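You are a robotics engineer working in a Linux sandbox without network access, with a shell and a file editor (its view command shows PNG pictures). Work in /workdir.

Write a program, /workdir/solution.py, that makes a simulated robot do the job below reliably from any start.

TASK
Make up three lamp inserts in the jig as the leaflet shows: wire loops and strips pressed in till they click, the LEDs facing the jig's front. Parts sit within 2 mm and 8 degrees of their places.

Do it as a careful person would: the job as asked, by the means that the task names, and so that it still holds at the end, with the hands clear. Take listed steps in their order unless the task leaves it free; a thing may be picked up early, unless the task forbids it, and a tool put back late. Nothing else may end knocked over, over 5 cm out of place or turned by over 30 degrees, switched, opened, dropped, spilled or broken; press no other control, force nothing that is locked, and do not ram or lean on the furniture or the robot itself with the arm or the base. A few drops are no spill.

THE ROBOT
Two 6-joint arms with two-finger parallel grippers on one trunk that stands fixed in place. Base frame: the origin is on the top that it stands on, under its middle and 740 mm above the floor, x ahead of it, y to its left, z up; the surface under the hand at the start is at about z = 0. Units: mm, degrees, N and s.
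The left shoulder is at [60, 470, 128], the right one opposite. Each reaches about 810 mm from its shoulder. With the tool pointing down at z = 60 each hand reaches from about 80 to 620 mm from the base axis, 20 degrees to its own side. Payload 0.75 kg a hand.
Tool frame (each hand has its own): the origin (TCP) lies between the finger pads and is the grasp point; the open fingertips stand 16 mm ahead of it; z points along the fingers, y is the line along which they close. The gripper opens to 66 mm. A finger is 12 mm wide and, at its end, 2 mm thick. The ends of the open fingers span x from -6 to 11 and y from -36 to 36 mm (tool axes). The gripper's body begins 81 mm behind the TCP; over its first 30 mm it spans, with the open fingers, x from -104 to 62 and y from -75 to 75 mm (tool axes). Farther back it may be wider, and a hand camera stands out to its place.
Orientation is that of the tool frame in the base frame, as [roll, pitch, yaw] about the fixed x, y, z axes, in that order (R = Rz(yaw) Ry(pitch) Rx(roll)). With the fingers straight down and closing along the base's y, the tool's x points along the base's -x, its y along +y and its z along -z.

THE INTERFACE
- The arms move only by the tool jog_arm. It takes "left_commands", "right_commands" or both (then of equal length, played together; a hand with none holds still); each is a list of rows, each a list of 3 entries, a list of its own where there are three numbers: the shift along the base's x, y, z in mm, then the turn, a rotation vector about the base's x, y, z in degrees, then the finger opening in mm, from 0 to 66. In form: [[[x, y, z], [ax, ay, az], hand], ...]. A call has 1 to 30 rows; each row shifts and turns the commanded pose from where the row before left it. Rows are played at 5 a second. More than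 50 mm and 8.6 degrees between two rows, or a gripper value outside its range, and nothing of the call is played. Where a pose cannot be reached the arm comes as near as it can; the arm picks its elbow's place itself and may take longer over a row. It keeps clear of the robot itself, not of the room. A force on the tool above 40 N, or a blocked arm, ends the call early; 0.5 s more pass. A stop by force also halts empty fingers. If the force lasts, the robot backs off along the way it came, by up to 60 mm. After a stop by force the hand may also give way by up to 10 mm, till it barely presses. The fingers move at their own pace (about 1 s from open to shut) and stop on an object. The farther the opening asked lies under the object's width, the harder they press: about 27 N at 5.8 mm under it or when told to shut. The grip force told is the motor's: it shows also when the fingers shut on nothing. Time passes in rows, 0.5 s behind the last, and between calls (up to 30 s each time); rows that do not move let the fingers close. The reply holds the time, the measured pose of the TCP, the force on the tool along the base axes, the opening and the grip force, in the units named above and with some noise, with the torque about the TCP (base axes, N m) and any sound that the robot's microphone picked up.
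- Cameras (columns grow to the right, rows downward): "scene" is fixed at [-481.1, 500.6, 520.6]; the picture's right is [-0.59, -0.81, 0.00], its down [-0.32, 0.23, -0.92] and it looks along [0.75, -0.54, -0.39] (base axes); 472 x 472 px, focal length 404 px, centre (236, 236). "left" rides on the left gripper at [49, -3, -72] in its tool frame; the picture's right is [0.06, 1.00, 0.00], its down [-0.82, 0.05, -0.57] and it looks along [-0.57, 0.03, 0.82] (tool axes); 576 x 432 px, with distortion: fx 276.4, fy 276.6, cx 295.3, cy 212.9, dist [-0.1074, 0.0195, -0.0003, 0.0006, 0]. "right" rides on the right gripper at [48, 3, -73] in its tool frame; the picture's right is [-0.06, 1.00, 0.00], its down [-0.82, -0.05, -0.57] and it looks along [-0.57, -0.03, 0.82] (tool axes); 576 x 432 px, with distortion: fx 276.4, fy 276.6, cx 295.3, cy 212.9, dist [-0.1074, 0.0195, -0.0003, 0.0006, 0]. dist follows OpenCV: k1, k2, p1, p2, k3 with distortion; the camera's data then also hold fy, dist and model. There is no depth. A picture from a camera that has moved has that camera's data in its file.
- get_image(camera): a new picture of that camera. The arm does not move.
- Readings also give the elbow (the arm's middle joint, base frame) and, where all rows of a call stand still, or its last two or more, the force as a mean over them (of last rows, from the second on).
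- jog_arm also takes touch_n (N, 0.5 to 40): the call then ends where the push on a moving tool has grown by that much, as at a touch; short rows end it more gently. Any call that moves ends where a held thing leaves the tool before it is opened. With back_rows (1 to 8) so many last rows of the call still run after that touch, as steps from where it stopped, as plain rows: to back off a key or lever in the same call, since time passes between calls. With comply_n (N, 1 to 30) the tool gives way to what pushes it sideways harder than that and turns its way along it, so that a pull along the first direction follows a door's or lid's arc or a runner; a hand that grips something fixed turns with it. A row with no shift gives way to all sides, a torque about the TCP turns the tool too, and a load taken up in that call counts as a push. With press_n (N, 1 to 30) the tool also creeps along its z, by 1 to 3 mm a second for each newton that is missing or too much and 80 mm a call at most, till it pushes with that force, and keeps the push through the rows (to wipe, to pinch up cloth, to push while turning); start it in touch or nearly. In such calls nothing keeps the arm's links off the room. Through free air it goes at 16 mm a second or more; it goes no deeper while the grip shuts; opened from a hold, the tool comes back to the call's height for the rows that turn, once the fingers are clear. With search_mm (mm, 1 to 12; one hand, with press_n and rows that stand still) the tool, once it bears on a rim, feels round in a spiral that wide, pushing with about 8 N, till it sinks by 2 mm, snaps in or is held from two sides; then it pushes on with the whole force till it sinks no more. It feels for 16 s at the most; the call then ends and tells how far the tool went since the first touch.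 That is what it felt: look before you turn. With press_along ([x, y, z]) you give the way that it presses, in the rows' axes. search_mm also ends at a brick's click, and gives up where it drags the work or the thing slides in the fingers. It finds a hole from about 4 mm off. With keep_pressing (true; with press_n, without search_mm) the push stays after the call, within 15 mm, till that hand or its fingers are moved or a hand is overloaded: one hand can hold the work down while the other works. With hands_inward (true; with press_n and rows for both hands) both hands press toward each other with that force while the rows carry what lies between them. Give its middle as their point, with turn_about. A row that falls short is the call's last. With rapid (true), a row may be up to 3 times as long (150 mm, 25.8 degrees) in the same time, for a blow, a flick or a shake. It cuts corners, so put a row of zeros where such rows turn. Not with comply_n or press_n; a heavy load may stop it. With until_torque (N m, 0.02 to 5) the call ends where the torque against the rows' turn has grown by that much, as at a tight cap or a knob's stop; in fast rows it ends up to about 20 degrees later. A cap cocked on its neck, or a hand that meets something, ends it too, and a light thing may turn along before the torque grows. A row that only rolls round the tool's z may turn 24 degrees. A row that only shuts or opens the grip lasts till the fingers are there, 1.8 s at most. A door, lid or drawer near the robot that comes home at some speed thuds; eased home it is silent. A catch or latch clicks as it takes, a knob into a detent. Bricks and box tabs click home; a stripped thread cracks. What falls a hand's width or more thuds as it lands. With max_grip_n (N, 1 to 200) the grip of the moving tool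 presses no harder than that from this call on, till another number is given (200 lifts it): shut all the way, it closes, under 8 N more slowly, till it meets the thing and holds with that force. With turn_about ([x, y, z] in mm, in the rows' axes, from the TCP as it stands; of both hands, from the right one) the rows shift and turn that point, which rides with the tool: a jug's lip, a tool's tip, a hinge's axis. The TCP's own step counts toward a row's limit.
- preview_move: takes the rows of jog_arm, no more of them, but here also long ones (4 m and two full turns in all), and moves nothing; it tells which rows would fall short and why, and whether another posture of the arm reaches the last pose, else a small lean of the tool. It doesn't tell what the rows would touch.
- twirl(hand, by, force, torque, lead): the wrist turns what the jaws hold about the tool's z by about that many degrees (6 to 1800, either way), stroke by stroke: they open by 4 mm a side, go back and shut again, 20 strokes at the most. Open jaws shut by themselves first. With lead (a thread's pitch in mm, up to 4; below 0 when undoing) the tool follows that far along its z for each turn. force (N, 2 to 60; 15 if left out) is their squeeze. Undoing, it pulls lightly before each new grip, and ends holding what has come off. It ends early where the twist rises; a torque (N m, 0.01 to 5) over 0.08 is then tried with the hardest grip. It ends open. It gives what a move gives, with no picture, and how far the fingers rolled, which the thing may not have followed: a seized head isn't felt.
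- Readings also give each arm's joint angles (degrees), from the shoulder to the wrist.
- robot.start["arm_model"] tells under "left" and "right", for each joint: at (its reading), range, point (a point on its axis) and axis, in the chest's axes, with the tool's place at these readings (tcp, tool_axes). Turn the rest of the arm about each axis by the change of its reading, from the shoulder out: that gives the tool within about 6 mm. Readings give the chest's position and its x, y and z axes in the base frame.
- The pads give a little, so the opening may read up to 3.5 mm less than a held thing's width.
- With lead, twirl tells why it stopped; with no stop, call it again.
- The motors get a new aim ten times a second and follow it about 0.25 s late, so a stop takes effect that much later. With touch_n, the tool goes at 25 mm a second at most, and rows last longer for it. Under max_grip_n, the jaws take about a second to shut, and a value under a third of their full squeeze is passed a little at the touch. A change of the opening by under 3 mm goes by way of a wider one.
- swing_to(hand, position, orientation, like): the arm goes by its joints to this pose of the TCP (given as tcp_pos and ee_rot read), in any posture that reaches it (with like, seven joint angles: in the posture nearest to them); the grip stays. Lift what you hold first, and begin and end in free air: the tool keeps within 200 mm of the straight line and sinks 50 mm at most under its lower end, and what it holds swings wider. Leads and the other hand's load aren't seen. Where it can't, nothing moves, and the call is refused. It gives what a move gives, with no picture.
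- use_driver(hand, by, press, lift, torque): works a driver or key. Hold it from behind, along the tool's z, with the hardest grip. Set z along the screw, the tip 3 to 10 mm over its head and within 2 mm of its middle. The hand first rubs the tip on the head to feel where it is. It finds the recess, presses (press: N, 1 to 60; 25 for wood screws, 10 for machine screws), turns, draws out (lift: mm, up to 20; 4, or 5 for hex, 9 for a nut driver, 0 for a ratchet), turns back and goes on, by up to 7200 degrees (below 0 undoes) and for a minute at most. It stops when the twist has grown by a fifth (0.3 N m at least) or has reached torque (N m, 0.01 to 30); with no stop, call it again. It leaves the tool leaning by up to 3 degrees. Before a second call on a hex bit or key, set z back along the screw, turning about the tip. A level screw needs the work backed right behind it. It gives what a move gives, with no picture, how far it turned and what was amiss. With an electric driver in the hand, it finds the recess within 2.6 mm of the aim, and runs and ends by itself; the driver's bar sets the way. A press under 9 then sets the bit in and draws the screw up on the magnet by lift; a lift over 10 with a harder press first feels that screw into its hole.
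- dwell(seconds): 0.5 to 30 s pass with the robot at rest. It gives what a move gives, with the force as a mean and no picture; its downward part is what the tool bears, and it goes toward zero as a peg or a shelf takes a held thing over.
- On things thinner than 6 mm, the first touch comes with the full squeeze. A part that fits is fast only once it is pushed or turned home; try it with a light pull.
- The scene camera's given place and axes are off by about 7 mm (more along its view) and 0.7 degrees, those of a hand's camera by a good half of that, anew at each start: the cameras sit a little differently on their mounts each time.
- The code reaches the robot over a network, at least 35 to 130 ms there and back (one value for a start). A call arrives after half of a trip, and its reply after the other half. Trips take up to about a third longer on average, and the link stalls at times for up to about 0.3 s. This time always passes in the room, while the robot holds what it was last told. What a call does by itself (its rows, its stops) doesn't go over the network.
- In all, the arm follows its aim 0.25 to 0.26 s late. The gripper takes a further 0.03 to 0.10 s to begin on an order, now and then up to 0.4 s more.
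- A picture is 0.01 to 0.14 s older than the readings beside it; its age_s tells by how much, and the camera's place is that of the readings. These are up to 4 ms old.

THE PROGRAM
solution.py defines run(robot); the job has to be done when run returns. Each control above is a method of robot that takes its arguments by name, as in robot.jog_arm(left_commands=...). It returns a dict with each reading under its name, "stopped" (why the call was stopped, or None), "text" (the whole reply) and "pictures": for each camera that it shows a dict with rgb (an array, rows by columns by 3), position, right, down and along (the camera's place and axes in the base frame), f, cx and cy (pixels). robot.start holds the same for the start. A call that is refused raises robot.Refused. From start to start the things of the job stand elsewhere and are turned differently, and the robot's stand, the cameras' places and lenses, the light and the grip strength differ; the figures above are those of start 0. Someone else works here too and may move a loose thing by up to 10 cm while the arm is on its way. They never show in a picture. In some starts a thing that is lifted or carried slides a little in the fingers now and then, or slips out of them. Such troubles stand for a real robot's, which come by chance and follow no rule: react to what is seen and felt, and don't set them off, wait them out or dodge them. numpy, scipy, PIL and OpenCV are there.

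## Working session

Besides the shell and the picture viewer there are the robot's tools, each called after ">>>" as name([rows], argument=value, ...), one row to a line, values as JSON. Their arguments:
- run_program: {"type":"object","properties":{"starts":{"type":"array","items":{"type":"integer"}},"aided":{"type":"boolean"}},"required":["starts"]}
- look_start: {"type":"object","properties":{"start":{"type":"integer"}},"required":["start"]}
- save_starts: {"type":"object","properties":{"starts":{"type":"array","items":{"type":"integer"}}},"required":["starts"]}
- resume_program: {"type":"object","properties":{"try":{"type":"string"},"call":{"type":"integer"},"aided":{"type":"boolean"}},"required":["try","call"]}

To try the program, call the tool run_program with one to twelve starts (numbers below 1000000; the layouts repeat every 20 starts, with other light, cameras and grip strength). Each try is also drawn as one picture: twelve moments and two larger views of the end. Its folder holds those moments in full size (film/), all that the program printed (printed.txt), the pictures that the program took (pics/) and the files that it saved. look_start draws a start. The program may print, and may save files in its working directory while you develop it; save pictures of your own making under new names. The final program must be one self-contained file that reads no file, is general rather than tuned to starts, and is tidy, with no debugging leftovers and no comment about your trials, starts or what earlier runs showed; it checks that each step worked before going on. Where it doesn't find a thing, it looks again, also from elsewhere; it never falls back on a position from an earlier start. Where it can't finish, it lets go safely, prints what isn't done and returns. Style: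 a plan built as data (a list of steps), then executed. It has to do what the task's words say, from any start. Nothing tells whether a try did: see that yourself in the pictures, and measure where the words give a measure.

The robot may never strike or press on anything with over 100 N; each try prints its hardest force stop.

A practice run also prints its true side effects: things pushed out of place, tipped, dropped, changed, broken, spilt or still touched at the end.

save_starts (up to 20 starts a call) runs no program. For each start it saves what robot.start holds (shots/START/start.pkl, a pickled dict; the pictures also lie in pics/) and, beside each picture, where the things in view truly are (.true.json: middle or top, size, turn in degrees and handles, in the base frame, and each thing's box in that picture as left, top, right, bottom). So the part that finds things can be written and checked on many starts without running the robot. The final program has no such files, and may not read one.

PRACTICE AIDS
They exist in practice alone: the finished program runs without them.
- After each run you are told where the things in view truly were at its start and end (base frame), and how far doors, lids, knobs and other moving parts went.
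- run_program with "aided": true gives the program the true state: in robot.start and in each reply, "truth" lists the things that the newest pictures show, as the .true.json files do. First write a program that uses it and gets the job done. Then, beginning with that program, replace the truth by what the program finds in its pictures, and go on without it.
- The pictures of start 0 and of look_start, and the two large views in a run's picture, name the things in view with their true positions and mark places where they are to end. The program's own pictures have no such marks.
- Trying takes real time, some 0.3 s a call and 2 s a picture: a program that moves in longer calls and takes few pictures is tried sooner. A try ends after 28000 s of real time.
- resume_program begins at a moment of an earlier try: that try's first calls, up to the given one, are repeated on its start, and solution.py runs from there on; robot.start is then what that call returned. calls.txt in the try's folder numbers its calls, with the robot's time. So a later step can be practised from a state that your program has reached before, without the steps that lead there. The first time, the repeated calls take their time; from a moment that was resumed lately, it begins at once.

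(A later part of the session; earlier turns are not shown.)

```bash
cd /workdir && cat src/j_grasps.py src/k_work.py; cat dev/build.sh dev/exp.sh dev/harness.py dev/lib.py dev/base.py dev/tools.py dev/synth.py dev/layouts.py dev/seen.py; ls; ls runs 2>/dev/null
```

```text
# ---------------------------------------------------------------- choosing a hand and a grasp

STANDOFF = 40.0


class Grasp:
    """A pose of the tool in a part's frame, with the middle of the fingers' ends at `tip`.

    The tool leans about the line along which it closes; a positive lean puts its camera beneath.
    """

    def __init__(self, yaw, lean, tip, width, cost):
        self.tool = pose(tip, turn(Z * yaw) @ turn(Y * -lean) @ DOWN) @ pose(-TIP)
        self.lean, self.width, self.cost = lean, width, cost


class Handling:
    """How a part is held and put in. It meets its holder `mouth` mm above its seat, and is pressed with up to `push` N."""

    def __init__(self, grasps, lift, mouth, push, clicks):
        self.grasps, self.lift, self.mouth, self.push, self.clicks = grasps, lift, mouth, push, clicks


def dip(lean):
    return 5 * abs(np.sin(np.radians(lean)))


HANDLING = {
    CAP: Handling([Grasp(yaw, lean, Z * (low + dip(lean)), width, ((lean - 5) / 25) ** 2 + cost)
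                   for yaws, low, width, cost in (((90, 270), 14.2, 6.36, 0.2), ((0, 180), 6.0, 25.5, 0.0))
                   for yaw in yaws for lean in range(-50, 61, 10)], 30, 6.5, 4, False),
    LOOP: Handling([Grasp(yaw, lean, Z * 17.4, 1.9, ((lean - 15) / 20) ** 2)
                    for yaw in (90, 270) for lean in range(-30, 51, 5)], 30, 5.0, 24, True),
    STRIP: Handling([Grasp(yaw, lean, turn(Z * yaw) @ (2.5, 0, height), 1.8, ((lean - 64) / 15) ** 2 + ((height - 50) / 20) ** 2)
                     for yaw in (90, 270) for lean in range(60, 91, 4) for height in range(45, 100, 8)], 45, 14.0, 24, True)}


def backed(tool, distance):
    return tool @ pose(-Z * distance)


def effort(bench, arm, kind, at, without):
    """How awkward each of a kind's grasps is for an arm, with the part at that pose; infinite where it won't do."""
    handling = HANDLING[kind]
    tools = at @ np.array([grasp.tool for grasp in handling.grasps])
    joints = inverse(arm.side, np.array([tools, pose(Z * handling.lift) @ tools, backed(tools, STANDOFF)]))
    margin = np.where(np.ptp(joints, axis=0).max(1) < 50, in_range(joints).min(0), -1)
    near = [thing for thing in bench.things if thing.kind is not LEAFLET and norm((thing.at - at)[:2, 3]) < 30]
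    obstacles = np.concatenate([bench.obstacles([*without, *near]), [pose(-Z * 6) @ TABLE]])
    gap = np.full(len(tools), -1.0)
    for width in {grasp.width for grasp in handling.grasps}:
        these = (margin > 0) & np.array([grasp.width == width for grasp in handling.grasps])
        gap[these] = Room(arm.side, obstacles, width + 14).clearance(joints[:, these]).reshape(3, -1).min(0)
    cost = np.square(np.maximum(0, 14 - margin) / 7) + np.square(np.maximum(0, 16 - gap) / 5) + np.square(np.maximum(0, 62 - joints[0, :, 2]) / 12)
    return np.where(gap > 3, cost, np.inf)


def choose(bench, parts, goals):
    """The least awkward way to take one of these parts to one of these poses: its cost, arm, part, grasp and goal."""
    kind, options = parts[0].kind, []
    grasps = HANDLING[kind].grasps
    for arm in bench.arms.values():
        setting = [effort(bench, arm, kind, goal, []) for goal in goals]
        for part in parts:
            taking = effort(bench, arm, kind, part.at, [part]) + [grasp.cost for grasp in grasps]
            options += [((taking + cost).min(), arm, part, grasps[(taking + cost).argmin()], goal) for cost, goal in zip(setting, goals)]
    return min(options, key=lambda option: option[0])


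# ---------------------------------------------------------------- taking a part and putting it in

IN_HAND = (0.15, 0.6, 0.6, 1.5, 1.0, 1.0)
SEATED = (0.4, 0.4, 0.5, 1.0, 1.0, 2.0)


def pick_up(bench, arm, part, grasp):
    arm.opening = grasp.width + 14
    bench.travel(arm, backed(part.at @ grasp.tool, STANDOFF))
    for distance in (13, 0):
        if not bench.look(arm, part)[0]:
            raise Trouble(f"the {part.kind.name} isn't where it was")
        arm.settle(backed(part.at @ grasp.tool, distance), TIP, FAIR * (2.5 if distance else 1), 5)
    before = inv(arm.at) @ part.at
    arm.set_opening(0)
    DEBUG(1, "shut", arm.width, arm.squeeze, twist_of(grasp.tool @ before), twist_of(grasp.tool @ inv(arm.at) @ part.at))
    off = twist_of(grasp.tool @ before)
    part.put(inv(grasp.tool) @ nudge(off * ((0, 1, 1, 1, 0, 0) if grasp.width < 20 else (1, 0, 1, 0, 1, 0))), IN_HAND, arm)
    arm.glide(pose(Z * HANDLING[part.kind].lift) @ arm.at, 0.2)


def put_in(bench, arm, part, grasp, holder, seat):
    handling = HANDLING[part.kind]

    def over(height):
        """The tool's pose from which the shoulder alone lowers the part by that height into the holder's mouth."""
        entered = inverse(arm.side, holder.at @ seat @ pose(Z * (handling.mouth - 1)) @ inv(part.local))
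        return forward(arm.side, entered + arm.shoulder_turn(entered, part.local[:3, 3], height + 1))

    bench.travel(arm, over(30))
    bench.look(arm, part, holder)
    arm.settle(over(7), part.local[:3, 3], ROUGH)
    bench.look(arm, part, holder)
    point = part.local[:3, 3]
    arm.settle(over(2.5), point, FINE)
    bench.look(arm, part, holder)
    point = part.local[:3, 3]
    arm.settle(over(2.5), point, FINE)
    droop = arm.aim - arm.slack - arm.read

    def left():
        return arm.error(holder.at @ seat @ inv(part.local), point)

    arm.advance(arm.shoulder_turn(arm.joints, point, left()[2] + handling.mouth - 3))
    DEBUG(1, "entered", left(), arm.heard, arm.reply[arm.side + "_ft_force"])
    for _ in range(int(handling.mouth / 3)):
        arm.advance(np.linalg.solve(jacobian(arm.side, arm.joints, point), (0, 0, -3, 0, 0, 0)))
        DEBUG(1, "down", left(), arm.heard, arm.reply[arm.side + "_ft_force"])
    bench.look(arm, part, holder)
    base = arm.aim
    for force in np.arange(3, handling.push + 1, 3):
        if arm.heard:
            break
        arm.swing(base + arm.bearing(-Z * force, point))
        DEBUG(1, "press", force, left(), arm.heard, arm.reply[arm.side + "_ft_force"])
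    arm.heard = []
    arm.swing(arm.read + droop)
    arm.slack = np.zeros(6)
    DEBUG(1, "eased", left(), arm.heard, arm.reply[arm.side + "_ft_force"])
    bench.look(arm, part, holder)
    arm.set_opening(grasp.width + 6)
    part.put(seat, SEATED, holder)
    arm.glide(backed(arm.at, 35), 0.2)
    bench.look(arm, holder, part)
    DEBUG(1, "seated", twist_of(inv(seat) @ part.local))


def fit(bench, kind, holder, seat):
    parts = [part for part in bench.all(kind) if part.parent is None or part.parent.kind in (LOOP_RACK, STRIP_RACK)]
    cost, arm, part, grasp, _ = choose(bench, parts, [holder.at @ seat])
    DEBUG(1, "chosen", kind.name, cost, arm.side, part.at[:3, 3], grasp.lean, grasp.width, grasp.tool[:3, 3])
    if np.isinf(cost):
        raise Trouble("no way")
    bench.park(bench.other(arm))
    pick_up(bench, arm, part, grasp)
    put_in(bench, arm, part, grasp, holder, seat)


def fit_cap(bench, ring):
    fit(bench, CAP, bench.all(RING)[ring], np.eye(4))


def cap_in(bench, ring):
    return next(cap for cap in bench.all(CAP) if cap.parent is bench.all(RING)[ring])


def fit_loop(bench, ring, side):
    fit(bench, LOOP, cap_in(bench, ring), pose((side * POST_X, 0, POST_TOP - 5)))


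def fit_strip(bench, ring):
    fit(bench, STRIP, cap_in(bench, ring), pose((0, 0, TOWER_TOP - 14)))


PLAN = ([(Bench.survey,)] + [(fit_cap, ring) for ring in (0, 1, 2)]
        + [(fit_loop, ring, side) for ring in (2, 1, 0) for side in (-1, 1)] + [(fit_strip, ring) for ring in (0, 1, 2)])
#!/bin/bash
# build.sh LAST LOUD [RESUME]
cd /workdir; { cat src/*.py; echo; echo "LAST, LOUD, RESUME = ${1:-99}, ${2:-0}, '${3}'"; cat dev/harness.py; } > solution.py; python3 -m py_compile solution.py
#!/bin/bash
cd /workdir; { cat src/*.py; echo; echo "LAST, LOUD, RESUME = 99, ${2:-0}, '${3}'"; cat dev/harness.py dev/$1; } > solution.py; python3 -m py_compile solution.py


import pickle, time, traceback, os, sys, io
np.set_printoptions(precision=2, suppress=True, linewidth=220)
NOTES, MEASURES, REC = [], [], None
def DEBUG(level, *what):
    call = REC.count if REC else 0
    if level == 3:
        _, photo, thing, guess, doubt, found, good = what
        MEASURES.append((call, thing.kind.name, guess, found.at, found.score, good, doubt, photo.arm.camera.local, photo.width,
                         [(t.kind.name, inv(photo.at) @ t.at) for t in BENCH.things if t is not thing and t.kind is not LEAFLET]))
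        what = ('  see', thing.kind.name, good, round(found.score, 2), 'inn', twist_of(inv(guess) @ found.at), 'prior', np.sqrt(np.diag(doubt)), 'noise', np.sqrt(np.diag(noise_of(found))))
    line = f'[{call}] ' + ' '.join(f'{w:.2f}' if isinstance(w, float) else str(w) for w in what)
    NOTES.append(line)
    if level <= LOUD: print(line)
class Recorder:
    def __init__(s, robot, count=0):
        s._r = robot; s.start = robot.start; s.Refused = robot.Refused; s.log = {count: ('start', {}, robot.start)}; s.t0 = time.time(); s.count = count
    def __getattr__(s, name):
        def call(**k):
            r = getattr(s._r, name)(**k); s.count += 1; s.log[s.count] = (name, k, r); return r
        return call
def named():
    return {id(v): k for k, v in globals().items() if isinstance(v, (Kind, Recorder)) or isinstance(v, type) and v.__module__ == Kind.__module__}
def save_state(path, state):
    names = named()
    class P(pickle.Pickler):
        def persistent_id(s, o):
            if isinstance(o, Photo): return 'NOTHING'
            return names.get(id(o))
        def reducer_override(s, o):
            if id(type(o)) in names: return object.__new__, (type(o),), o.__dict__
            return NotImplemented
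    with open(path, 'wb') as f: P(f).dump(state)
NOTHING = None
def load_state(path):
    class U(pickle.Unpickler):
        def persistent_load(s, k): return globals()[k]
    return U(open(path, 'rb')).load()
def run(robot):
    global REC, BENCH
    REC = Recorder(robot); first = 0
    try:
        if RESUME:
            BENCH, first, REC.count = load_state(RESUME); REC.log = {}
        else: BENCH = Bench(REC)
        for n in range(first, min(LAST, len(PLAN))):
            DEBUG(0, '==', n, PLAN[n][0].__name__, PLAN[n][1:], 'wall', round(time.time() - REC.t0))
            PLAN[n][0](BENCH, *PLAN[n][1:])
            save_state(f'state{n + 1}.pkl', (BENCH, n + 1, REC.count))
    except Exception: DEBUG(0, traceback.format_exc())
    pickle.dump((REC.log, MEASURES), open('log.pkl', 'wb')); open('notes.txt', 'w').write('\n'.join(NOTES))
    print('calls', REC.count, 'pics', sum(n == 'get_image' for n, _, _ in REC.log.values()), 'wall', round(time.time() - REC.t0), 'cpu', round(time.process_time()))
import pickle,time,sys,os,json,glob
for f in sorted(glob.glob('/workdir/src/*.py')): exec(compile(open(f).read(),f,'exec'))
LAST,LOUD,RESUME=99,1,''
for f in ('dev/show.py','dev/layouts.py','dev/harness.py'): exec(open('/workdir/'+f).read())
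t=open('/workdir/dev/tools.py').read()
exec(t[t.index('def overlay'):t.index('def light_blob')]); exec(t[t.index('def calibrate'):t.index('def crude_mask')]); exec(t[t.index('def tcp_of'):])
KINDS={v.name:v for v in list(globals().values()) if isinstance(v,Kind)}
def folder(run): return glob.glob(f'/workdir/runs/{run}*')[0]
def logs(run): return pickle.load(open(folder(run)+'/log.pkl','rb'))
def view_of(L,call):
    n,k,r=L[call]; return View(r['pictures'][k['camera']])
import numpy as np, pickle, cv2, time
from scipy.spatial.transform import Rotation as Rot
np.set_printoptions(precision=2,suppress=True,linewidth=200)
def rpy(a): return Rot.from_euler('xyz',a,degrees=True).as_matrix()
def rv(v): return Rot.from_rotvec(np.asarray(v,float),degrees=True).as_matrix()
def tovec(R): return Rot.from_matrix(R).as_rotvec(degrees=True)
DOWN=np.diag([-1.,1,-1])
def ori(yaw=0,out=0,roll=0): return rv([0,0,yaw])@rv([0,-out,0])@rv([roll,0,0])@DOWN
class X:
    def __init__(s,robot):
        s.r=robot; s.last=robot.start; s.log=[]
        s.cmd={h:s.pose(h) for h in('left','right')}
        s.w={h:s.last[h+'_gripper_width'] for h in('left','right')}
    def pose(s,h): return np.array(s.last[h+'_tcp_pos']),rpy(s.last[h+'_ee_rot'])
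    def jog(s,h,rows,**k):
        s.last=s.r.jog_arm(**{h+'_commands':rows},**k)
        return s.last
    def go(s,h,p=None,R=None,w=None,step=30,still=1,**k):
        p0,R0=s.cmd[h]
        p=p0 if p is None else np.array(p,float); R=R0 if R is None else R
        if w is not None: s.w[h]=w
        d=p-p0; a=tovec(R@R0.T)
        n=int(max(1,np.ceil(np.linalg.norm(d)/step),np.ceil(np.linalg.norm(a)/7)))
        rows=[[list(d/n),list(a/n),min(66,s.w[h])]]*n+[[[0,0,0],[0,0,0],min(66,s.w[h])]]*still
        for i in range(1,n+1):
            q=ik(h,p0+d*i/n,rv(a*i/n)@R0)
            if q is None or q[1]>70 or q[3]<16 or q[5]>126: print('UNREACH',h,p,i,n,q); return False
        for i in range(0,len(rows),30): s.jog(h,rows[i:i+30],**k)
        s.cmd[h]=(p,R)
        q,Q=s.pose(h)
        print(h,'t',s.last['time_s'],'cmd',p,'err',q-p,tovec(Q@R.T),'F',s.last[h+'_ft_force'],'w',s.last[h+'_gripper_width'],s.last['stopped'],[l for l in s.last['text'].split('\n') if ': [' not in l and '_s' not in l and 'width' not in l and 'finger_f' not in l])
        if s.last['stopped']: s.cmd[h]=s.pose(h)
        return True
    def snap(s,h,tag=''):
        r=s.r.get_image(camera=h)
        s.log.append(dict(tag=tag,cam=h,rep=r,last={k:v for k,v in s.last.items() if k!='pictures'}))
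        return r
    def save(s,n='log.pkl'): pickle.dump(s.log,open(n,'wb'))
import pickle,time,sys,os,json
for f in ('src/a_math.py','src/b_shapes_core.py','src/c_vision.py','dev/show.py','dev/models.py'): exec(open('/workdir/'+f).read())
np.set_printoptions(precision=2,suppress=True,linewidth=200)
def views(run):
    L=pickle.load(open(f'runs/{run}/log.pkl','rb'))
    return L,[View(l['rep']['pictures'][l['cam']]) for l in L]
def overlay(view,bodies,k=3,side=True,size=None):
    w=Window(view,apply(bodies[0][1],bodies[0][0].corners))
    if w.empty: return np.zeros((20,20,3),np.uint8)
    if size: k=size/max(w.width,w.height)
    im=cv2.resize((np.clip(w.image,0,1)**1.6*255).astype(np.uint8),None,fx=k,fy=k,interpolation=cv2.INTER_CUBIC)
    quads=np.concatenate([apply(a,s.quads) for s,a in bodies]); patch=np.concatenate([[-1]]+[s.patch+1000*i for i,(s,a) in enumerate(bodies)])
    q,_=rasterise(quads,w.f*k,w.centre*k+(k-1)/2,im.shape[1],im.shape[0]); q=patch[q+1]
    e=np.zeros(q.shape,bool); e[1:]|=q[1:]!=q[:-1]; e[:,1:]|=q[:,1:]!=q[:,:-1]
    o=im.copy(); o[e]=(o[e]*.35+np.array([255,0,0])*.65).astype(np.uint8)
    return np.hstack([im,o]) if side else o
def lab(im,t):
    im=np.ascontiguousarray(im); cv2.putText(im,str(t),(3,14),0,.5,(255,255,0),1); return im
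def light_blob(view,near,r=90):
    im=view.image; sat=(im.max(2)-im.min(2))/im.max(2).clip(.01)
    m=((sat<.1)&(im.max(2)>.5)&view.usable).astype(np.uint8)
    m=cv2.morphologyEx(m,cv2.MORPH_CLOSE,np.ones((11,11)))
    n,l,st,ce=cv2.connectedComponentsWithStats(m)
    c=[(norm(ce[i]-near),i) for i in range(1,n) if st[i,4]>600]
    return ce[min(c)[1]]
def calibrate(model,P,free,items,iters=4,delta=.15,sig=1.0,around=None,doubt=None,shrink=1):
    """items: list of [view,pose]; refines shape parameters and poses together."""
    P=dict(P); P0=dict(P); doubt=spread(8,8,8,4,4,5) if doubt is None else doubt
    for it in range(iters):
        pass
        H=np.eye(len(free))/sig**2; b=np.array([P0[k]-P[k] for k in free])/sig**2; sc=[]
        for item in items:
            v,at=item[:2]; ar=item[2] if len(item)>2 else []; ex=item[3:]
            if ex or item is items[0]: s0=model(P,*ex); sp=[(model({**P,k:P[k]+delta},*ex),model({**P,k:P[k]-delta},*ex)) for k in free]
            m=match(v,s0,at,doubt,(shrink,),around=ar); at=item[1]=m.at; sc.append(m.score)
            w=Window(v,apply(at,s0.corners),shrink)
            sh,col,own,near=w.draw([(s0,at),*ar]); mine=own==0
            used=(cv2.dilate(mine.astype(np.uint8),np.ones((5,5),np.uint8))>0)&w.usable; wt=used.astype(np.float32)
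            _,r=w.explain(sh,col,wt); r=(r**2).sum(1); scale=2*r.mean(); wt[used]=1/(1+r/scale)
            c,r=w.explain(sh,col,wt); J=[w.motion(sh@c,near,mine,at)[used].reshape(-1,6)]
            allc=np.sqrt(np.concatenate([[WOOD]]+[s.colours for s,_ in [(s0,at),*ar]])/255.).astype(np.float32)
            def ids(s):
                bodies=[(s,at),*ar]
                quads=np.concatenate([apply(a,x.quads) for x,a in bodies]); firsts=np.cumsum([1]+[len(x.colours) for x,_ in bodies])
                patch=np.concatenate([[0]]+[x.patch+f for (x,_),f in zip(bodies,firsts)])
                return patch[rasterise(quads,w.f*3,w.centre*3+1,w.width*3,w.height*3)[0]+1]
            allc[np.unique(ids(s0))]=c
            for a,bb in sp:
                d=cv2.resize(allc[ids(a)]-allc[ids(bb)],(w.width,w.height),interpolation=cv2.INTER_AREA)/(2*delta)
                J.append(band_pass(d,w.blur)[used].reshape(-1,1))
            J=np.hstack(J).astype(float); Wt=np.repeat(wt[used],3)[:,None]/(scale*12)
            A=(J*Wt).T@J; g=(J*Wt).T@r.ravel(); K=A[6:,:6]@np.linalg.inv(A[:6,:6]+np.linalg.inv(doubt))
            H+=A[6:,6:]-K@A[:6,6:]; b+=g[6:]-K@g[:6]
        st=np.linalg.solve(H,b)
        for k,d in zip(free,st): P[k]+=float(np.clip(d*1.3,-.8,.8))
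        print(it,np.round(np.mean(sc),3),np.round(sc,2),flush=True)
    print({k:round(P[k],2) for k in P}); print('sd',dict(zip(free,np.round(np.sqrt(np.diag(np.linalg.inv(H))),2).tolist())))
    return P
def crude_mask(v,h):
    m=np.zeros(v.usable.shape,np.uint8)
    d=0 if h=='left' else -16
    a,b=(0,14) if h=='left' else (18,5)
    cv2.fillPoly(m,[np.array([(0,260),(255+d,182+a),(262+d,225+a),(190+d,512),(0,512)]),np.array([(656,260),(432+d,182+b),(425+d,225+b),(505+d,512),(656,512)])],1)
    v.usable&=m==0
for f in ('src/d_kinematics.py','src/e_room.py','dev/layouts.py'): exec(open('/workdir/'+f).read())
def tcp_of(rep,h): return pose(rep[h+'_tcp_pos'],Rotation.from_euler('xyz',rep[h+'_ee_rot'],degrees=True).as_matrix())
def draw_boxes(v,cam,boxes,k=2,im=None,col=(255,255,0),gam=1.0):
    if im is None: im=cv2.resize((np.clip(v.image,0,1)**gam*255).astype(np.uint8),None,fx=k,fy=k,interpolation=cv2.INTER_CUBIC)
    for b in boxes:
        c=np.array(list(itertools.product((-1,1),repeat=3)))*b[3,:3]@b[:3,:3].T+b[:3,3]; c=apply(inv(cam),c)
        for i in range(8):
            for d in(1,2,4):
                if not i&d:
                    p=np.linspace(c[i],c[i+d],12); p=p[p[:,2]>20]
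                    if len(p)>1: cv2.polylines(im,[(v.pixels(p)*k+(k-1)/2).astype(np.int32)],False,col,1,cv2.LINE_AA)
    return im
def shots_of(run):
    import glob
    L=pickle.load(open(glob.glob(f'/workdir/runs/{run}*/log.pkl')[0],'rb'))
    return L,[(k['camera'],r['pictures'][k['camera']],r.get('truth')) for n,k,r in L if n=='get_image']
class Fake:
    def __init__(s,st): s.start=st
_START=pickle.load(open('/workdir/shots/0/start.pkl','rb'))
def synth(s,caps=None):
    global BENCH
    b=BENCH=Bench(Fake(_START)); d=np.array(SHIFT[s],float); T=things(s)
    for a in b.arms.values(): a.note(inverse(a.side,aloft(a.side,*RESTS[a.side])))
    for (kind,parts,seats,sig),xy in zip(FIXTURES,((269.5,0),(265,-274),(367,290))):
        f=b.add(kind,flat(*(d+xy),12),STANDING)
        for seat in seats: b.add(parts,seat,sig,f)
    l=[o for o in T if o['name']=='insert leaflet']; c,y=(np.array(l[0]['centre'][:2]),l[0]['yaw']+90) if l else (d+(510,-60),0)
    b.add(LEAFLET,flat(*c,0,y)@pose((-101,0,0)),STANDING)
    C=[(o['centre'][0],o['centre'][1],o['yaw']) for o in T if o['name']=='switch cap']+{14:[(551,240,-66),(127,178,57)],9:[(149,154,16)]}.get(s,[])
    for x,y,w in caps or C[:3]: b.add(CAP,flat(x,y,0,w)@pose((-2.2,0,0)),STANDING)
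    b.walls=[box(-900,1200,618+d[1],1200,0,900),box(695+d[0],1200,-1200,1200,0,900)]
    b.unknown=list(placed(b.all(LOOP_RACK)[0].at,NEXT_WORKPLACE))
    return b
import json,glob,pickle,numpy as np
SHIFT={0:(0,0),1:(-50,50),2:(-50,50),3:(0,0),4:(0,150),5:(0,0),6:(50,50),7:(50,0),8:(50,100),9:(0,100),10:(50,100),11:(50,0),12:(-50,0),13:(50,50),14:(0,50),15:(50,0),16:(50,100),17:(0,50),18:(0,0),19:(50,150)}
def things(s):
    t={}
    for f in glob.glob(f'/workdir/shots/{s}/pics/*.true.json'):
        d=json.load(open(f))
        for o in (d if isinstance(d,list) else d.get('things',d)):
            t[(o['name'],tuple(o['centre']))]=o
    return list(t.values())
# seen.py RUN FIRST LAST [kind] : overlays of the measurements between two calls
exec(open('/workdir/dev/lib.py').read())
L,M=logs(sys.argv[1]); ims=[]
for m in M:
    if int(sys.argv[2])<=m[0]<=int(sys.argv[3]) and (len(sys.argv)<5 or m[1] in sys.argv[4].split(',')):
        ims.append(lab(overlay(view_of(L,m[0]),[(KINDS[m[1]].shape,m[3])],size=230),f'{m[0]} {m[1]} {m[4]:.2f} {m[5]}'))
sheet(ims,'/workdir/view/a.png',3)
__pycache__
dev
pics
runs
shots
solution.py
src
start0
survey.py
view
002_start1
003_start0
004_start4
005_start4
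006_start4
007_start1
008_start0
008_start11
008_start12
008_start14
008_start19
008_start2
008_start9
009_start0
010_start0
010_start5
011_start0
012_start0
013_start0
014_start0
015_start0
016_start0
017_start14
```

```bash
cd /workdir && cat dev/show.py; ls runs/012_start0 runs/016_start0 runs/017_start14 runs/017_start14/*; cut -c1-230 runs/012_start0/notes.txt | sed -n '20,175p'
```

```text
import pickle,sys,cv2,numpy as np
def sheet(ims,out,cols=2):
    h=max(i.shape[0] for i in ims); w=max(i.shape[1] for i in ims)
    ims=[np.pad(i,((0,h-i.shape[0]),(0,w-i.shape[1]),(0,0))) for i in ims]
    while len(ims)%cols: ims.append(ims[0]*0)
    cv2.imwrite(out,np.vstack([np.hstack(ims[i:i+cols]) for i in range(0,len(ims),cols)])[:,:,::-1])
def crop(im,x0,y0,x1,y1,k=3,rot=False,gamma=1):
    c=im[max(0,y0):y1,max(0,x0):x1]
    if gamma!=1: c=(255*(c/255.)**gamma).astype(np.uint8)
    c=cv2.resize(c,None,fx=k,fy=k,interpolation=cv2.INTER_CUBIC)
    return np.ascontiguousarray(c[::-1,::-1] if rot else c)
def load(run):
    L=pickle.load(open(f'runs/{run}/log.pkl','rb'))
    return L,[l['rep']['pictures'][l['cam']]['rgb'] for l in L]
runs/012_start0:
calls.txt
film
film.png
log.pkl
notes.txt
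pics
printed.txt
solution.py
state1.pkl
state2.pkl
state3.pkl
state4.pkl
state5.pkl
state6.pkl

runs/016_start0:
calls.txt
film
film.png
log.pkl
notes.txt
pics
printed.txt
solution.py
state2.pkl

runs/017_start14:
pics

runs/017_start14/pics:
000_left.json
000_left.png
000_right.json
000_right.png
000_scene.json
000_scene.png
[23]     step [  1.48   2.56 -13.49  -0.92  -0.35  -0.28]
[24]       dq [ 0.66  0.    2.9   0.   -4.89  0.43] got [ 0.89 -0.04  2.76 -0.14 -4.65  0.57] 47.80
[24]     step [-0.56 -0.54 -1.34  0.99 -0.19 -0.23]
[25]       dq [ 0.    0.    0.26 -0.16 -0.57  0.28] got [ 0.01  0.    0.37 -0.18 -0.83  0.41] 48.70
[25]    settled [-0.02  0.08  0.43  1.45 -0.28  0.13] 3
[26] shut 5.40 27.00 [-0.1   0.44  0.44  1.46  0.22  0.13] [-0.07  0.36  0.31  1.48  0.23  0.13]
[29]   see cap True 0.63 inn [-0.24  0.4  -0.72 -0.2   0.47 -0.01] prior [0.19 0.66 0.69 1.5  1.   1.01] noise [0.17 0.34 0.56 0.74 0.54 0.54]
[29]   see ring True 0.79 inn [-1.87  0.46 -1.72 -0.23  0.36  1.02] prior [2.04 1.59 2.97 0.46 0.28 0.53] noise [0.21 0.41 0.85 1.12 0.89 0.67]
[29]     step [  1.19   2.34 -22.28   1.67   1.28   0.75]
[30]       dq [ 0.36  2.31 -0.33 -0.46  0.   -0.33] got [ 0.36  2.23 -0.35 -0.48  0.08 -0.1 ] 58.70
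[30]    settled [ 0.29 -0.5  -0.97 -0.    0.12  0.28] 7
[31]   see cap True 0.72 inn [-0.05  0.05 -0.19 -0.27 -0.03 -0.07] prior [0.12 0.27 0.42 0.66 0.47 0.47] noise [0.17 0.33 0.55 0.7  0.53 0.52]
[31]   see ring True 0.77 inn [ 0.28 -0.18 -0.19  0.04  0.16  0.82] prior [0.5  0.45 1.01 0.28 0.23 0.4 ] noise [0.21 0.4  0.75 1.15 0.99 0.71]
[31]     step [-0.26  0.36 -5.62  0.28  0.29  0.5 ]
[32]       dq [ 0.    0.63 -0.16  0.    0.   -0.52] got [ 0.02  0.74 -0.49 -0.11  0.05 -0.41] 60.10
[32]     step [-0.22  0.99 -0.71  0.04  0.02  0.08]
[33]       dq [0.   0.   0.   0.   0.25 0.  ] got [ 0.03  0.2  -0.06 -0.01  0.58 -0.09] 60.90
[33]     step [ 0.4  -1.38  1.27 -0.63 -0.26 -0.01]
[34]       dq [ 0.    0.   -0.31  0.    0.    0.  ] got [ 0.    0.42 -1.3  -0.    0.75 -0.09] 61.80
[34]     step [-0.21  0.33 -1.42 -0.5  -0.23 -0.05]
[35]       dq [0.   0.14 0.   0.   0.   0.  ] got [ 0.    0.13  0.3   0.11 -0.92  0.  ] 62.60
[35]     step [-1.44  2.16  1.27 -0.08  0.05 -0.11]
[36]       dq [ 0.    0.   -0.3  -0.13  0.95  0.  ] got [ 0.07  0.   -0.01 -0.33  0.69 -0.01] 63.50
[36]     step [ 0.04 -0.15  1.47 -0.6  -0.5  -0.17]
[37]       dq [ 0.    0.   -0.28  0.    0.26  0.16] got [ 0.02  0.4  -0.55  0.1   0.95 -0.  ] 64.40
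[37]     step [ 0.33 -2.39  2.96 -1.38 -0.69 -0.12]
[38]       dq [ 0.    0.   -0.54 -0.14  0.    0.17] got [-0.    0.01 -0.04 -0.08 -0.25  0.  ] 65.30
[38]     step [ 0.22 -1.2   2.66 -1.09 -0.67 -0.14]
[39]       dq [ 0.    0.   -0.49  0.    0.22  0.  ] got [ 0.02  0.07 -1.12  0.01  0.49  0.01] 66.10
[39]    settled [-0.96  1.19 -2.73 -0.57 -0.46 -0.11] 0
[40]   see cap True 0.73 inn [-0.04  0.   -0.01  0.05 -0.11 -0.06] prior [0.1  0.21 0.33 0.48 0.35 0.35] noise [0.17 0.33 0.56 0.71 0.52 0.52]
[40]   see ring True 0.79 inn [-0.46  0.13  0.11  0.16  0.17  0.56] prior [0.47 0.49 0.91 0.29 0.23 0.34] noise [0.2  0.38 0.71 1.16 0.97 0.69]
[40]     step [-0.59  1.11 -2.55 -0.59 -0.51  0.04]
[41]       dq [0.   0.   0.33 0.   0.   0.  ] got [-0.02  0.03  0.71  0.08 -0.6  -0.02] 67.50
[41]     step [-0.52  0.42  1.54 -0.76 -0.49  0.01]
[42]       dq [ 0.    0.   -0.31  0.    0.47 -0.17] got [-0.01  0.01 -0.58 -0.    0.6  -0.19] 68.30
[42]     step [-0.4   0.51 -1.37 -0.78 -0.53 -0.13]
[43]       dq [0.   0.16 0.   0.   0.   0.  ] got [ 0.03  0.62 -0.39 -0.1   0.5  -0.01] 69.20
[43]     step [ 0.29 -0.83  3.11 -1.43 -0.88 -0.14]
[44]       dq [ 0.    0.   -0.58  0.    0.39  0.14] got [ 0.    0.54 -2.    0.01  1.34  0.  ] 70.10
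[44]     step [-0.43  0.96 -1.98 -1.31 -0.83 -0.05]
[45]       dq [0.   0.   0.27 0.   0.   0.09] got [ 0.01 -0.15  0.96 -0.   -1.08  0.21] 70.90
[45]     step [-0.78  1.56  1.41 -1.05 -0.7   0.08]
[46]       dq [ 0.    0.   -0.3   0.    0.74 -0.14] got [ 0.   -0.02 -0.01  0.11  0.91  0.01] 72.00
[46]     step [ 0.1  -1.91  1.51 -1.91 -0.91  0.15]
[47]       dq [ 0.    0.   -0.4  -0.14  0.    0.  ] got [-0.    0.01 -0.35  0.    0.05 -0.2 ] 72.90
[47]     step [-0.34 -0.73 -0.39 -1.63 -0.83 -0.04]
[48]       dq [ 0.    0.    0.   -0.14 -0.14  0.11] got [-0.01  0.03 -0.3  -0.29 -0.41  0.01] 73.70
[48]    settled [-0.19  2.36 -1.99 -0.89 -0.86 -0.06] 0
[49]       dq [0.   0.71 0.   0.   0.   0.  ] got [-0.01  0.06  0.58 -0.03 -0.7  -0.01] 74.60
[49] entered [-0.31  3.3  -7.38 -0.52 -0.75 -0.11] [] [3.0, -8.6, 8.4]
[50]       dq [-0.    0.04  0.5  -0.01 -0.54  0.04] got [ 0.03  0.05 -0.07 -0.08 -0.01  0.09] 75.50
[50] down [-0.38  3.54 -7.3  -0.46 -0.8  -0.05] [] [5.1, -10.1, 12.0]
[51]       dq [ 0.    0.04  0.5  -0.01 -0.54  0.04] got [ 0.08 -0.22  0.47 -0.22 -0.41  0.11] 76.30
[51] down [-0.41  3.65 -7.19 -0.23 -0.93 -0.06] [] [4.2, -7.5, 14.3]
[52]   see cap True 0.74 inn [-0.24  0.15 -0.06  0.24  0.37 -0.11] prior [0.08 0.18 0.29 0.4  0.29 0.29] noise [0.17 0.33 0.56 0.69 0.52 0.51]
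[52]   see ring True 0.80 inn [ 0.02 -0.13 -0.24 -0.03  0.09  0.67] prior [0.44 0.39 0.77 0.28 0.23 0.3 ] noise [0.19 0.36 0.65 1.06 0.87 0.64]
[53] press 3 [-0.55  3.85 -7.37 -0.04 -0.87  0.06] [] [-0.6, -0.3, 14.6]
[54] eased [-0.45  3.95 -7.47 -0.02 -0.86  0.07] [] [1.9, -4.6, 1.5]
[55]   see cap True 0.74 inn [-0.18  0.16 -0.07  0.31  0.29 -0.1 ] prior [0.08 0.15 0.25 0.34 0.25 0.25] noise [0.17 0.33 0.56 0.69 0.52 0.52]
[55]   see ring True 0.80 inn [ 0.08  0.05 -0.01 -0.02  0.19  0.55] prior [0.4  0.34 0.62 0.27 0.22 0.27] noise [0.19 0.36 0.64 1.02 0.85 0.62]
[58]   see ring True 0.77 inn [ 0.06  0.21  0.14 -0.21  0.28  0.28] prior [0.5  0.52 0.81 0.28 0.22 0.25] noise [0.2  0.42 0.87 0.88 0.82 0.66]
[58]   see cap True 0.75 inn [ 0.25 -0.13  0.75  0.82  0.01 -0.44] prior [0.44 0.47 0.7  1.03 1.02 2.01] noise [0.2  0.38 0.81 0.57 0.54 0.54]
[58] seated [ 0.19  0.04  0.2   0.62  0.02 -0.39]
[58] == 2 fit_cap (1,) wall 107
[58] chosen cap 0.04 left [233.78 387.92  -0.  ] 0 25.50 [ 3.65  0.   22.  ]
[61]   see cap True 0.80 inn [ 0.23 -0.28  0.12  0.17  0.06 -1.17] prior [2.26 1.56 1.9  0.29 0.38 1.24] noise [0.33 0.21 0.96 0.66 0.56 0.59]
[61]     step [ -5.44   1.93 -51.19   0.68   1.81  -1.19]
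[62]       dq [-0.17  8.02  4.99  0.   -8.71  0.69] got [ 0.03  7.71  5.05 -0.16 -8.87  1.19] 89.90
[62]     step [ 4.85 -2.48 -3.48 -0.9  -1.74 -0.09]
[63]       dq [ 0.    0.    0.73  0.   -2.8   0.08] got [-0.23  0.43  0.6   0.16 -2.54  0.21] 90.80
[63]    settled [ 1.02 -0.24  0.39 -0.35 -0.34  0.45] 3
[64]   see cap True 0.74 inn [ 0.24 -1.05 -0.41  0.24  0.01 -0.12] prior [0.76 0.53 0.81 0.23 0.28 0.54] noise [0.25 0.17 0.54 0.48 0.44 0.47]
[64]     step [  0.66   0.65 -12.99  -0.46  -0.25   0.43]
[65]       dq [ 0.28  2.31  1.34  0.   -3.8  -0.16] got [-0.05  2.73  1.23  0.04 -3.89 -0.12] 92.00
[65]     step [ 0.61  0.81  0.76 -0.5  -0.31  0.41]
[66]       dq [ 0.3  -0.19  0.    0.    0.   -0.11] got [ 0.48  0.09  0.16 -0.09 -0.23  0.01] 92.90
[66]     step [ 0.52 -0.62  1.66 -0.45 -0.36 -0.13]
[67]       dq [ 0.   -0.44  0.   -0.13  0.    0.19] got [ 0.05 -0.32  0.02 -0.16  0.02 -0.01] 93.70
[67]    settled [ 0.23 -0.2   0.67 -0.22 -0.16 -0.29] 2
[68] shut 25.60 26.50 [-0.22  0.25  0.67  0.24  0.13 -0.29] [-0.02 -0.09 -0.15  0.03 -0.01 -0.44]
[71]   see cap True 0.80 inn [ 0.04  0.04 -0.64  0.2   0.31 -0.53] prior [0.28 0.61 0.67 1.5  1.   1.01] noise [0.25 0.16 0.48 0.46 0.43 0.47]
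[71]   see ring True 0.83 inn [ 0.06 -0.03 -0.01 -0.09 -0.02  0.99] prior [1.89 1.6  2.44 0.38 0.25 0.54] noise [0.42 0.32 1.37 2.06 2.29 0.86]
[71]     step [ -0.86   5.82 -16.2    2.25   1.09   0.71]
[72]       dq [ 0.    1.76  0.    0.37  0.77 -0.7 ] got [-0.01  1.23 -0.19  0.52  0.69 -0.62] 101.80
[72]     step [-1.13  1.77 -5.96  0.47  0.87  0.26]
[73]       dq [ 0.    0.65  0.   -0.12  0.24 -0.21] got [-0.    0.81  0.03 -0.12  0.52 -0.19] 102.70
[73]    settled [ 0.65 -1.39  1.5  -0.74  0.24  0.04] 6
[74]   see cap True 0.81 inn [ 0.02  0.04 -0.05  0.2  -0.    0.02] prior [0.18 0.15 0.36 0.44 0.4  0.43] noise [0.25 0.16 0.48 0.46 0.43 0.45]
[74]   see ring True 0.87 inn [0.17 0.44 0.31 0.06 0.14 0.6 ] prior [0.46 0.39 1.09 0.25 0.22 0.44] noise [0.31 0.2  0.7  1.2  0.92 0.81]
[74]     step [ 0.16 -0.88 -2.64 -0.24  0.4   0.14]
[75]       dq [ 0.    0.47 -0.32  0.    0.   -0.1 ] got [-0.    0.58 -0.03 -0.   -0.01 -0.  ] 104.20
[75]     step [ 0.53 -1.66  2.37 -0.73  0.19  0.14]
[76]       dq [ 0.    0.   -0.34  0.    0.   -0.15] got [-0.   -0.02 -0.25  0.    0.05 -0.3 ] 105.00
[76]     step [ 0.1  -0.57  0.97 -0.54  0.28 -0.15]
[77]       dq [ 0.    0.   -0.11  0.    0.    0.14] got [-0.    0.02 -0.05  0.   -0.16 -0.  ] 105.80
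[77]    settled [-0.21  0.17  0.95 -0.37  0.35 -0.15] 5
[78]   see cap True 0.82 inn [ 0.05 -0.03 -0.03 -0.04 -0.16 -0.04] prior [0.14 0.11 0.28 0.32 0.29 0.31] noise [0.25 0.16 0.48 0.46 0.43 0.45]
[78]   see ring True 0.88 inn [ 0.1  -0.19  0.09 -0.14  0.15  0.03] prior [0.39 0.33 0.73 0.23 0.21 0.39] noise [0.31 0.2  0.68 1.14 0.86 0.77]
[78]    settled [-0.3   0.28  0.96 -0.37  0.3  -0.14] 8
[79]       dq [0.  0.5 0.  0.  0.  0. ] got [ 0.01  0.42 -0.47 -0.19  0.42  0.01] 107.20
[79] entered [-0.06  1.38 -6.62 -0.27  0.15 -0.18] [] [-4.6, 10.9, 2.8]
[80]       dq [-0.    0.2   0.25  0.   -0.44 -0.  ] got [-0.03 -0.01  0.1   0.06 -0.39 -0.01] 108.10
[80] down [-0.43  2.28 -6.23 -0.02  0.32 -0.15] [] [1.8, -4.4, 11.8]
[81]       dq [-0.    0.2   0.24  0.   -0.44 -0.  ] got [ 0.03 -0.16  0.37 -0.01 -0.39  0.01] 108.90
[81] down [-0.57  2.03 -5.82  0.15  0.39 -0.17] [] [-0.2, 1.2, 10.4]
[82]   see cap True 0.83 inn [ 0.4   0.01  0.    0.24 -2.03  0.19] prior [0.12 0.09 0.24 0.26 0.24 0.25] noise [0.24 0.16 0.49 0.47 0.43 0.45]
[82]   see ring True 0.85 inn [-0.01  0.1  -0.08 -0.08  0.08 -0.11] prior [0.38 0.31 0.62 0.23 0.21 0.35] noise [0.31 0.2  0.68 1.08 0.89 0.76]
[83] press 3 [-0.69  1.65 -5.76  0.11 -0.01 -0.19] [] [-0.6, 2.4, 11.5]
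[84] eased [-0.58  1.52 -5.77  0.06 -0.05 -0.2 ] [] [-0.3, 1.3, -0.6]
[85]   see cap True 0.82 inn [ 0.4   0.05 -0.03  0.24 -1.95  0.23] prior [0.11 0.08 0.22 0.23 0.21 0.22] noise [0.23 0.16 0.49 0.47 0.43 0.45]
[85]   see ring True 0.83 inn [-0.07 -0.04 -0.04 -0.15  0.06 -0.09] prior [0.38 0.29 0.55 0.22 0.21 0.32] noise [0.31 0.2  0.68 1.13 0.92 0.8 ]
[88]   see ring True 0.47 inn [ 0.02  0.18  0.66  0.06  0.17 -0.34] prior [0.45 0.55 0.73 0.24 0.21 0.3 ] noise [0.39 0.22 0.96 1.56 1.56 0.87]
[88]   see cap False 0.69 inn [ 0.81  1.01  3.91  3.8  -4.02  0.19] prior [0.47 0.44 0.72 1.02 1.02 2.02] noise [0.26 0.19 0.73 0.73 0.56 0.58]
[88] seated [0. 0. 0. 0. 0. 0.]
[88] == 3 fit_cap (2,) wall 156
[88] chosen cap 5.62 left [88.23  6.67  0.  ] 30 25.50 [ 4.84 -0.   24.18]
[91]   see cap True 0.74 inn [ 2.21 -0.   -0.83 -0.07  0.04 -1.62] prior [1.32 1.49 1.3  0.32 0.26 2.25] noise [0.68 0.21 0.73 0.59 0.7  0.61]
[91]     step [-20.67  -7.41 -41.24   0.61   0.43  -1.54]
[92]       dq [-2.9   5.12  0.29 -0.76 -3.28  0.83] got [-3.11  4.86  0.52 -1.01 -3.36  0.3 ] 120.60
[92]     step [ 2.97 -2.56 -1.17 -1.71 -0.28 -0.28]
[93]       dq [ 0.    0.    0.    0.37 -1.01  0.56] got [-0.    0.3  -0.    0.3  -0.81  1.01] 121.50
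[93]    settled [ 0.8  -0.99  1.97 -1.02  0.47  0.37] 3
[94]   see cap True 0.69 inn [-0.31  1.74  0.09  0.23  0.13  0.1 ] prior [0.74 0.53 0.85 0.25 0.21 0.59] noise [0.47 0.17 0.42 0.46 0.56 0.5 ]
[94]     step [-6.22 -2.11 -9.4  -0.93  0.53  0.38]
[95]       dq [-0.82  0.    2.14 -1.39 -3.67  1.07] got [-0.64 -0.01  2.01 -1.58 -3.59  1.09] 122.60
[95]     step [-1.3   0.33 -1.21  0.54  0.79 -0.6 ]
[96]       dq [ 0.    0.    0.4  -0.57 -0.31  0.76] got [-0.09  0.02  0.38 -0.52 -0.41  0.61] 123.50
[96]    settled [ 0.33  0.27  0.05  0.84  0.6  -0.48] 3
[97] shut 25.60 27.20 [ 0.37  0.28  0.05  1.    0.25 -0.48] [ 0.71  0.01  0.25  0.97  0.26 -0.43]
[100]   see cap True 0.69 inn [ 0.37  0.17 -0.24  0.54 -0.23  0.1 ] prior [0.24 0.61 0.65 1.5  1.   1.01] noise [0.43 0.17 0.38 0.54 0.65 0.47]
[100]   see ring True 0.81 inn [-1.1  -0.02 -0.2  -0.05  0.29 -0.43] prior [1.27 1.27 1.21 0.37 0.31 0.53] noise [0.48 0.18 0.59 0.53 0.61 0.52]
[100]     step [  0.98   4.72 -23.3    3.66   0.11  -0.72]
[101]       dq [0.   3.2  0.11 0.83 0.   0.32] got [ 0.02  3.01  0.17  0.71 -0.51 -0.11] 134.00
[101]    settled [ 0.67  1.29 -1.13  0.94 -0.19 -0.19] 7
[102]   see cap True 0.70 inn [ 0.61 -0.02  0.59  0.15  0.3   0.12] prior [0.21 0.16 0.26 0.5  0.54 0.42] noise [0.42 0.16 0.39 0.5  0.66 0.46]
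[102]   see ring True 0.81 inn [-0.66  0.32 -0.03  0.17  0.02 -0.12] prior [0.45 0.41 0.68 0.27 0.21 0.37] noise [0.5  0.18 0.51 0.58 0.73 0.55]
[102]     step [ 0.79  2.1  -5.53  1.58  0.09 -0.28]
[103]       dq [0.   0.83 0.   0.39 0.2  0.26] got [-0.06  0.97  0.04  0.47  0.36  0.01] 135.30
[103]     step [ 0.27 -0.84  1.05  0.2   0.26 -0.11]
[104]       dq [ 0.    0.    0.    0.16 -0.2   0.  ] got [ 0.04  0.09 -0.02  0.02 -0.08  0.5 ] 136.20
[104]     step [-0.01 -0.82  1.65 -0.06  0.25  0.33]
[105]       dq [ 0.   -0.27  0.    0.    0.   -0.53] got [-0.03 -0.01  0.01  0.3  -0.01 -0.3 ] 137.00
[105]     step [-0.62 -0.57  1.23  0.03  0.48  0.28]
[106]       dq [ 0.   -0.25  0.   -0.27  0.   -0.22] got [ 0.   -0.23  0.02  0.   -0.17 -0.29] 137.90
[106]     step [-0.62  0.43 -0.36  0.53  0.51  0.12]
[107]       dq [ 0.    0.    0.   -0.25  0.    0.44] got [-0.03 -0.06  0.02  0.05 -0.01 -0.02] 138.80
[107]     step [-0.56  0.54 -0.77  0.58  0.55  0.16]
[108]       dq [ 0.    0.    0.08 -0.17  0.    0.  ] got [-0.02 -0.05  0.04 -0.36 -0.01  0.32] 139.60
[108]     step [ 0.57  0.3  -0.44  0.51  0.28  0.25]
[109]       dq [ 0.    0.    0.08  0.24  0.   -0.32] got [-0.01 -0.01  0.01 -0.02  0.01  0.1 ] 140.50
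[109]     step [ 0.66  0.19 -0.43  0.45  0.26  0.32]
[110]       dq [ 0.    0.    0.06  0.27  0.   -0.43] got [ 0.   -0.02  0.01 -0.    0.01  0.  ] 141.30
[110]    settled [ 0.66  0.1  -0.52  0.45  0.27  0.31] 0
[111]   see cap True 0.75 inn [ 0.71 -0.03  0.55 -0.02 -0.17  0.01] prior [0.18 0.12 0.21 0.35 0.41 0.31] noise [0.42 0.16 0.37 0.48 0.59 0.46]
[111]   see ring True 0.81 inn [-0.08 -0.01 -0.36  0.04  0.03 -0.09] prior [0.43 0.36 0.53 0.25 0.21 0.31] noise [0.51 0.18 0.49 0.57 0.75 0.56]
```

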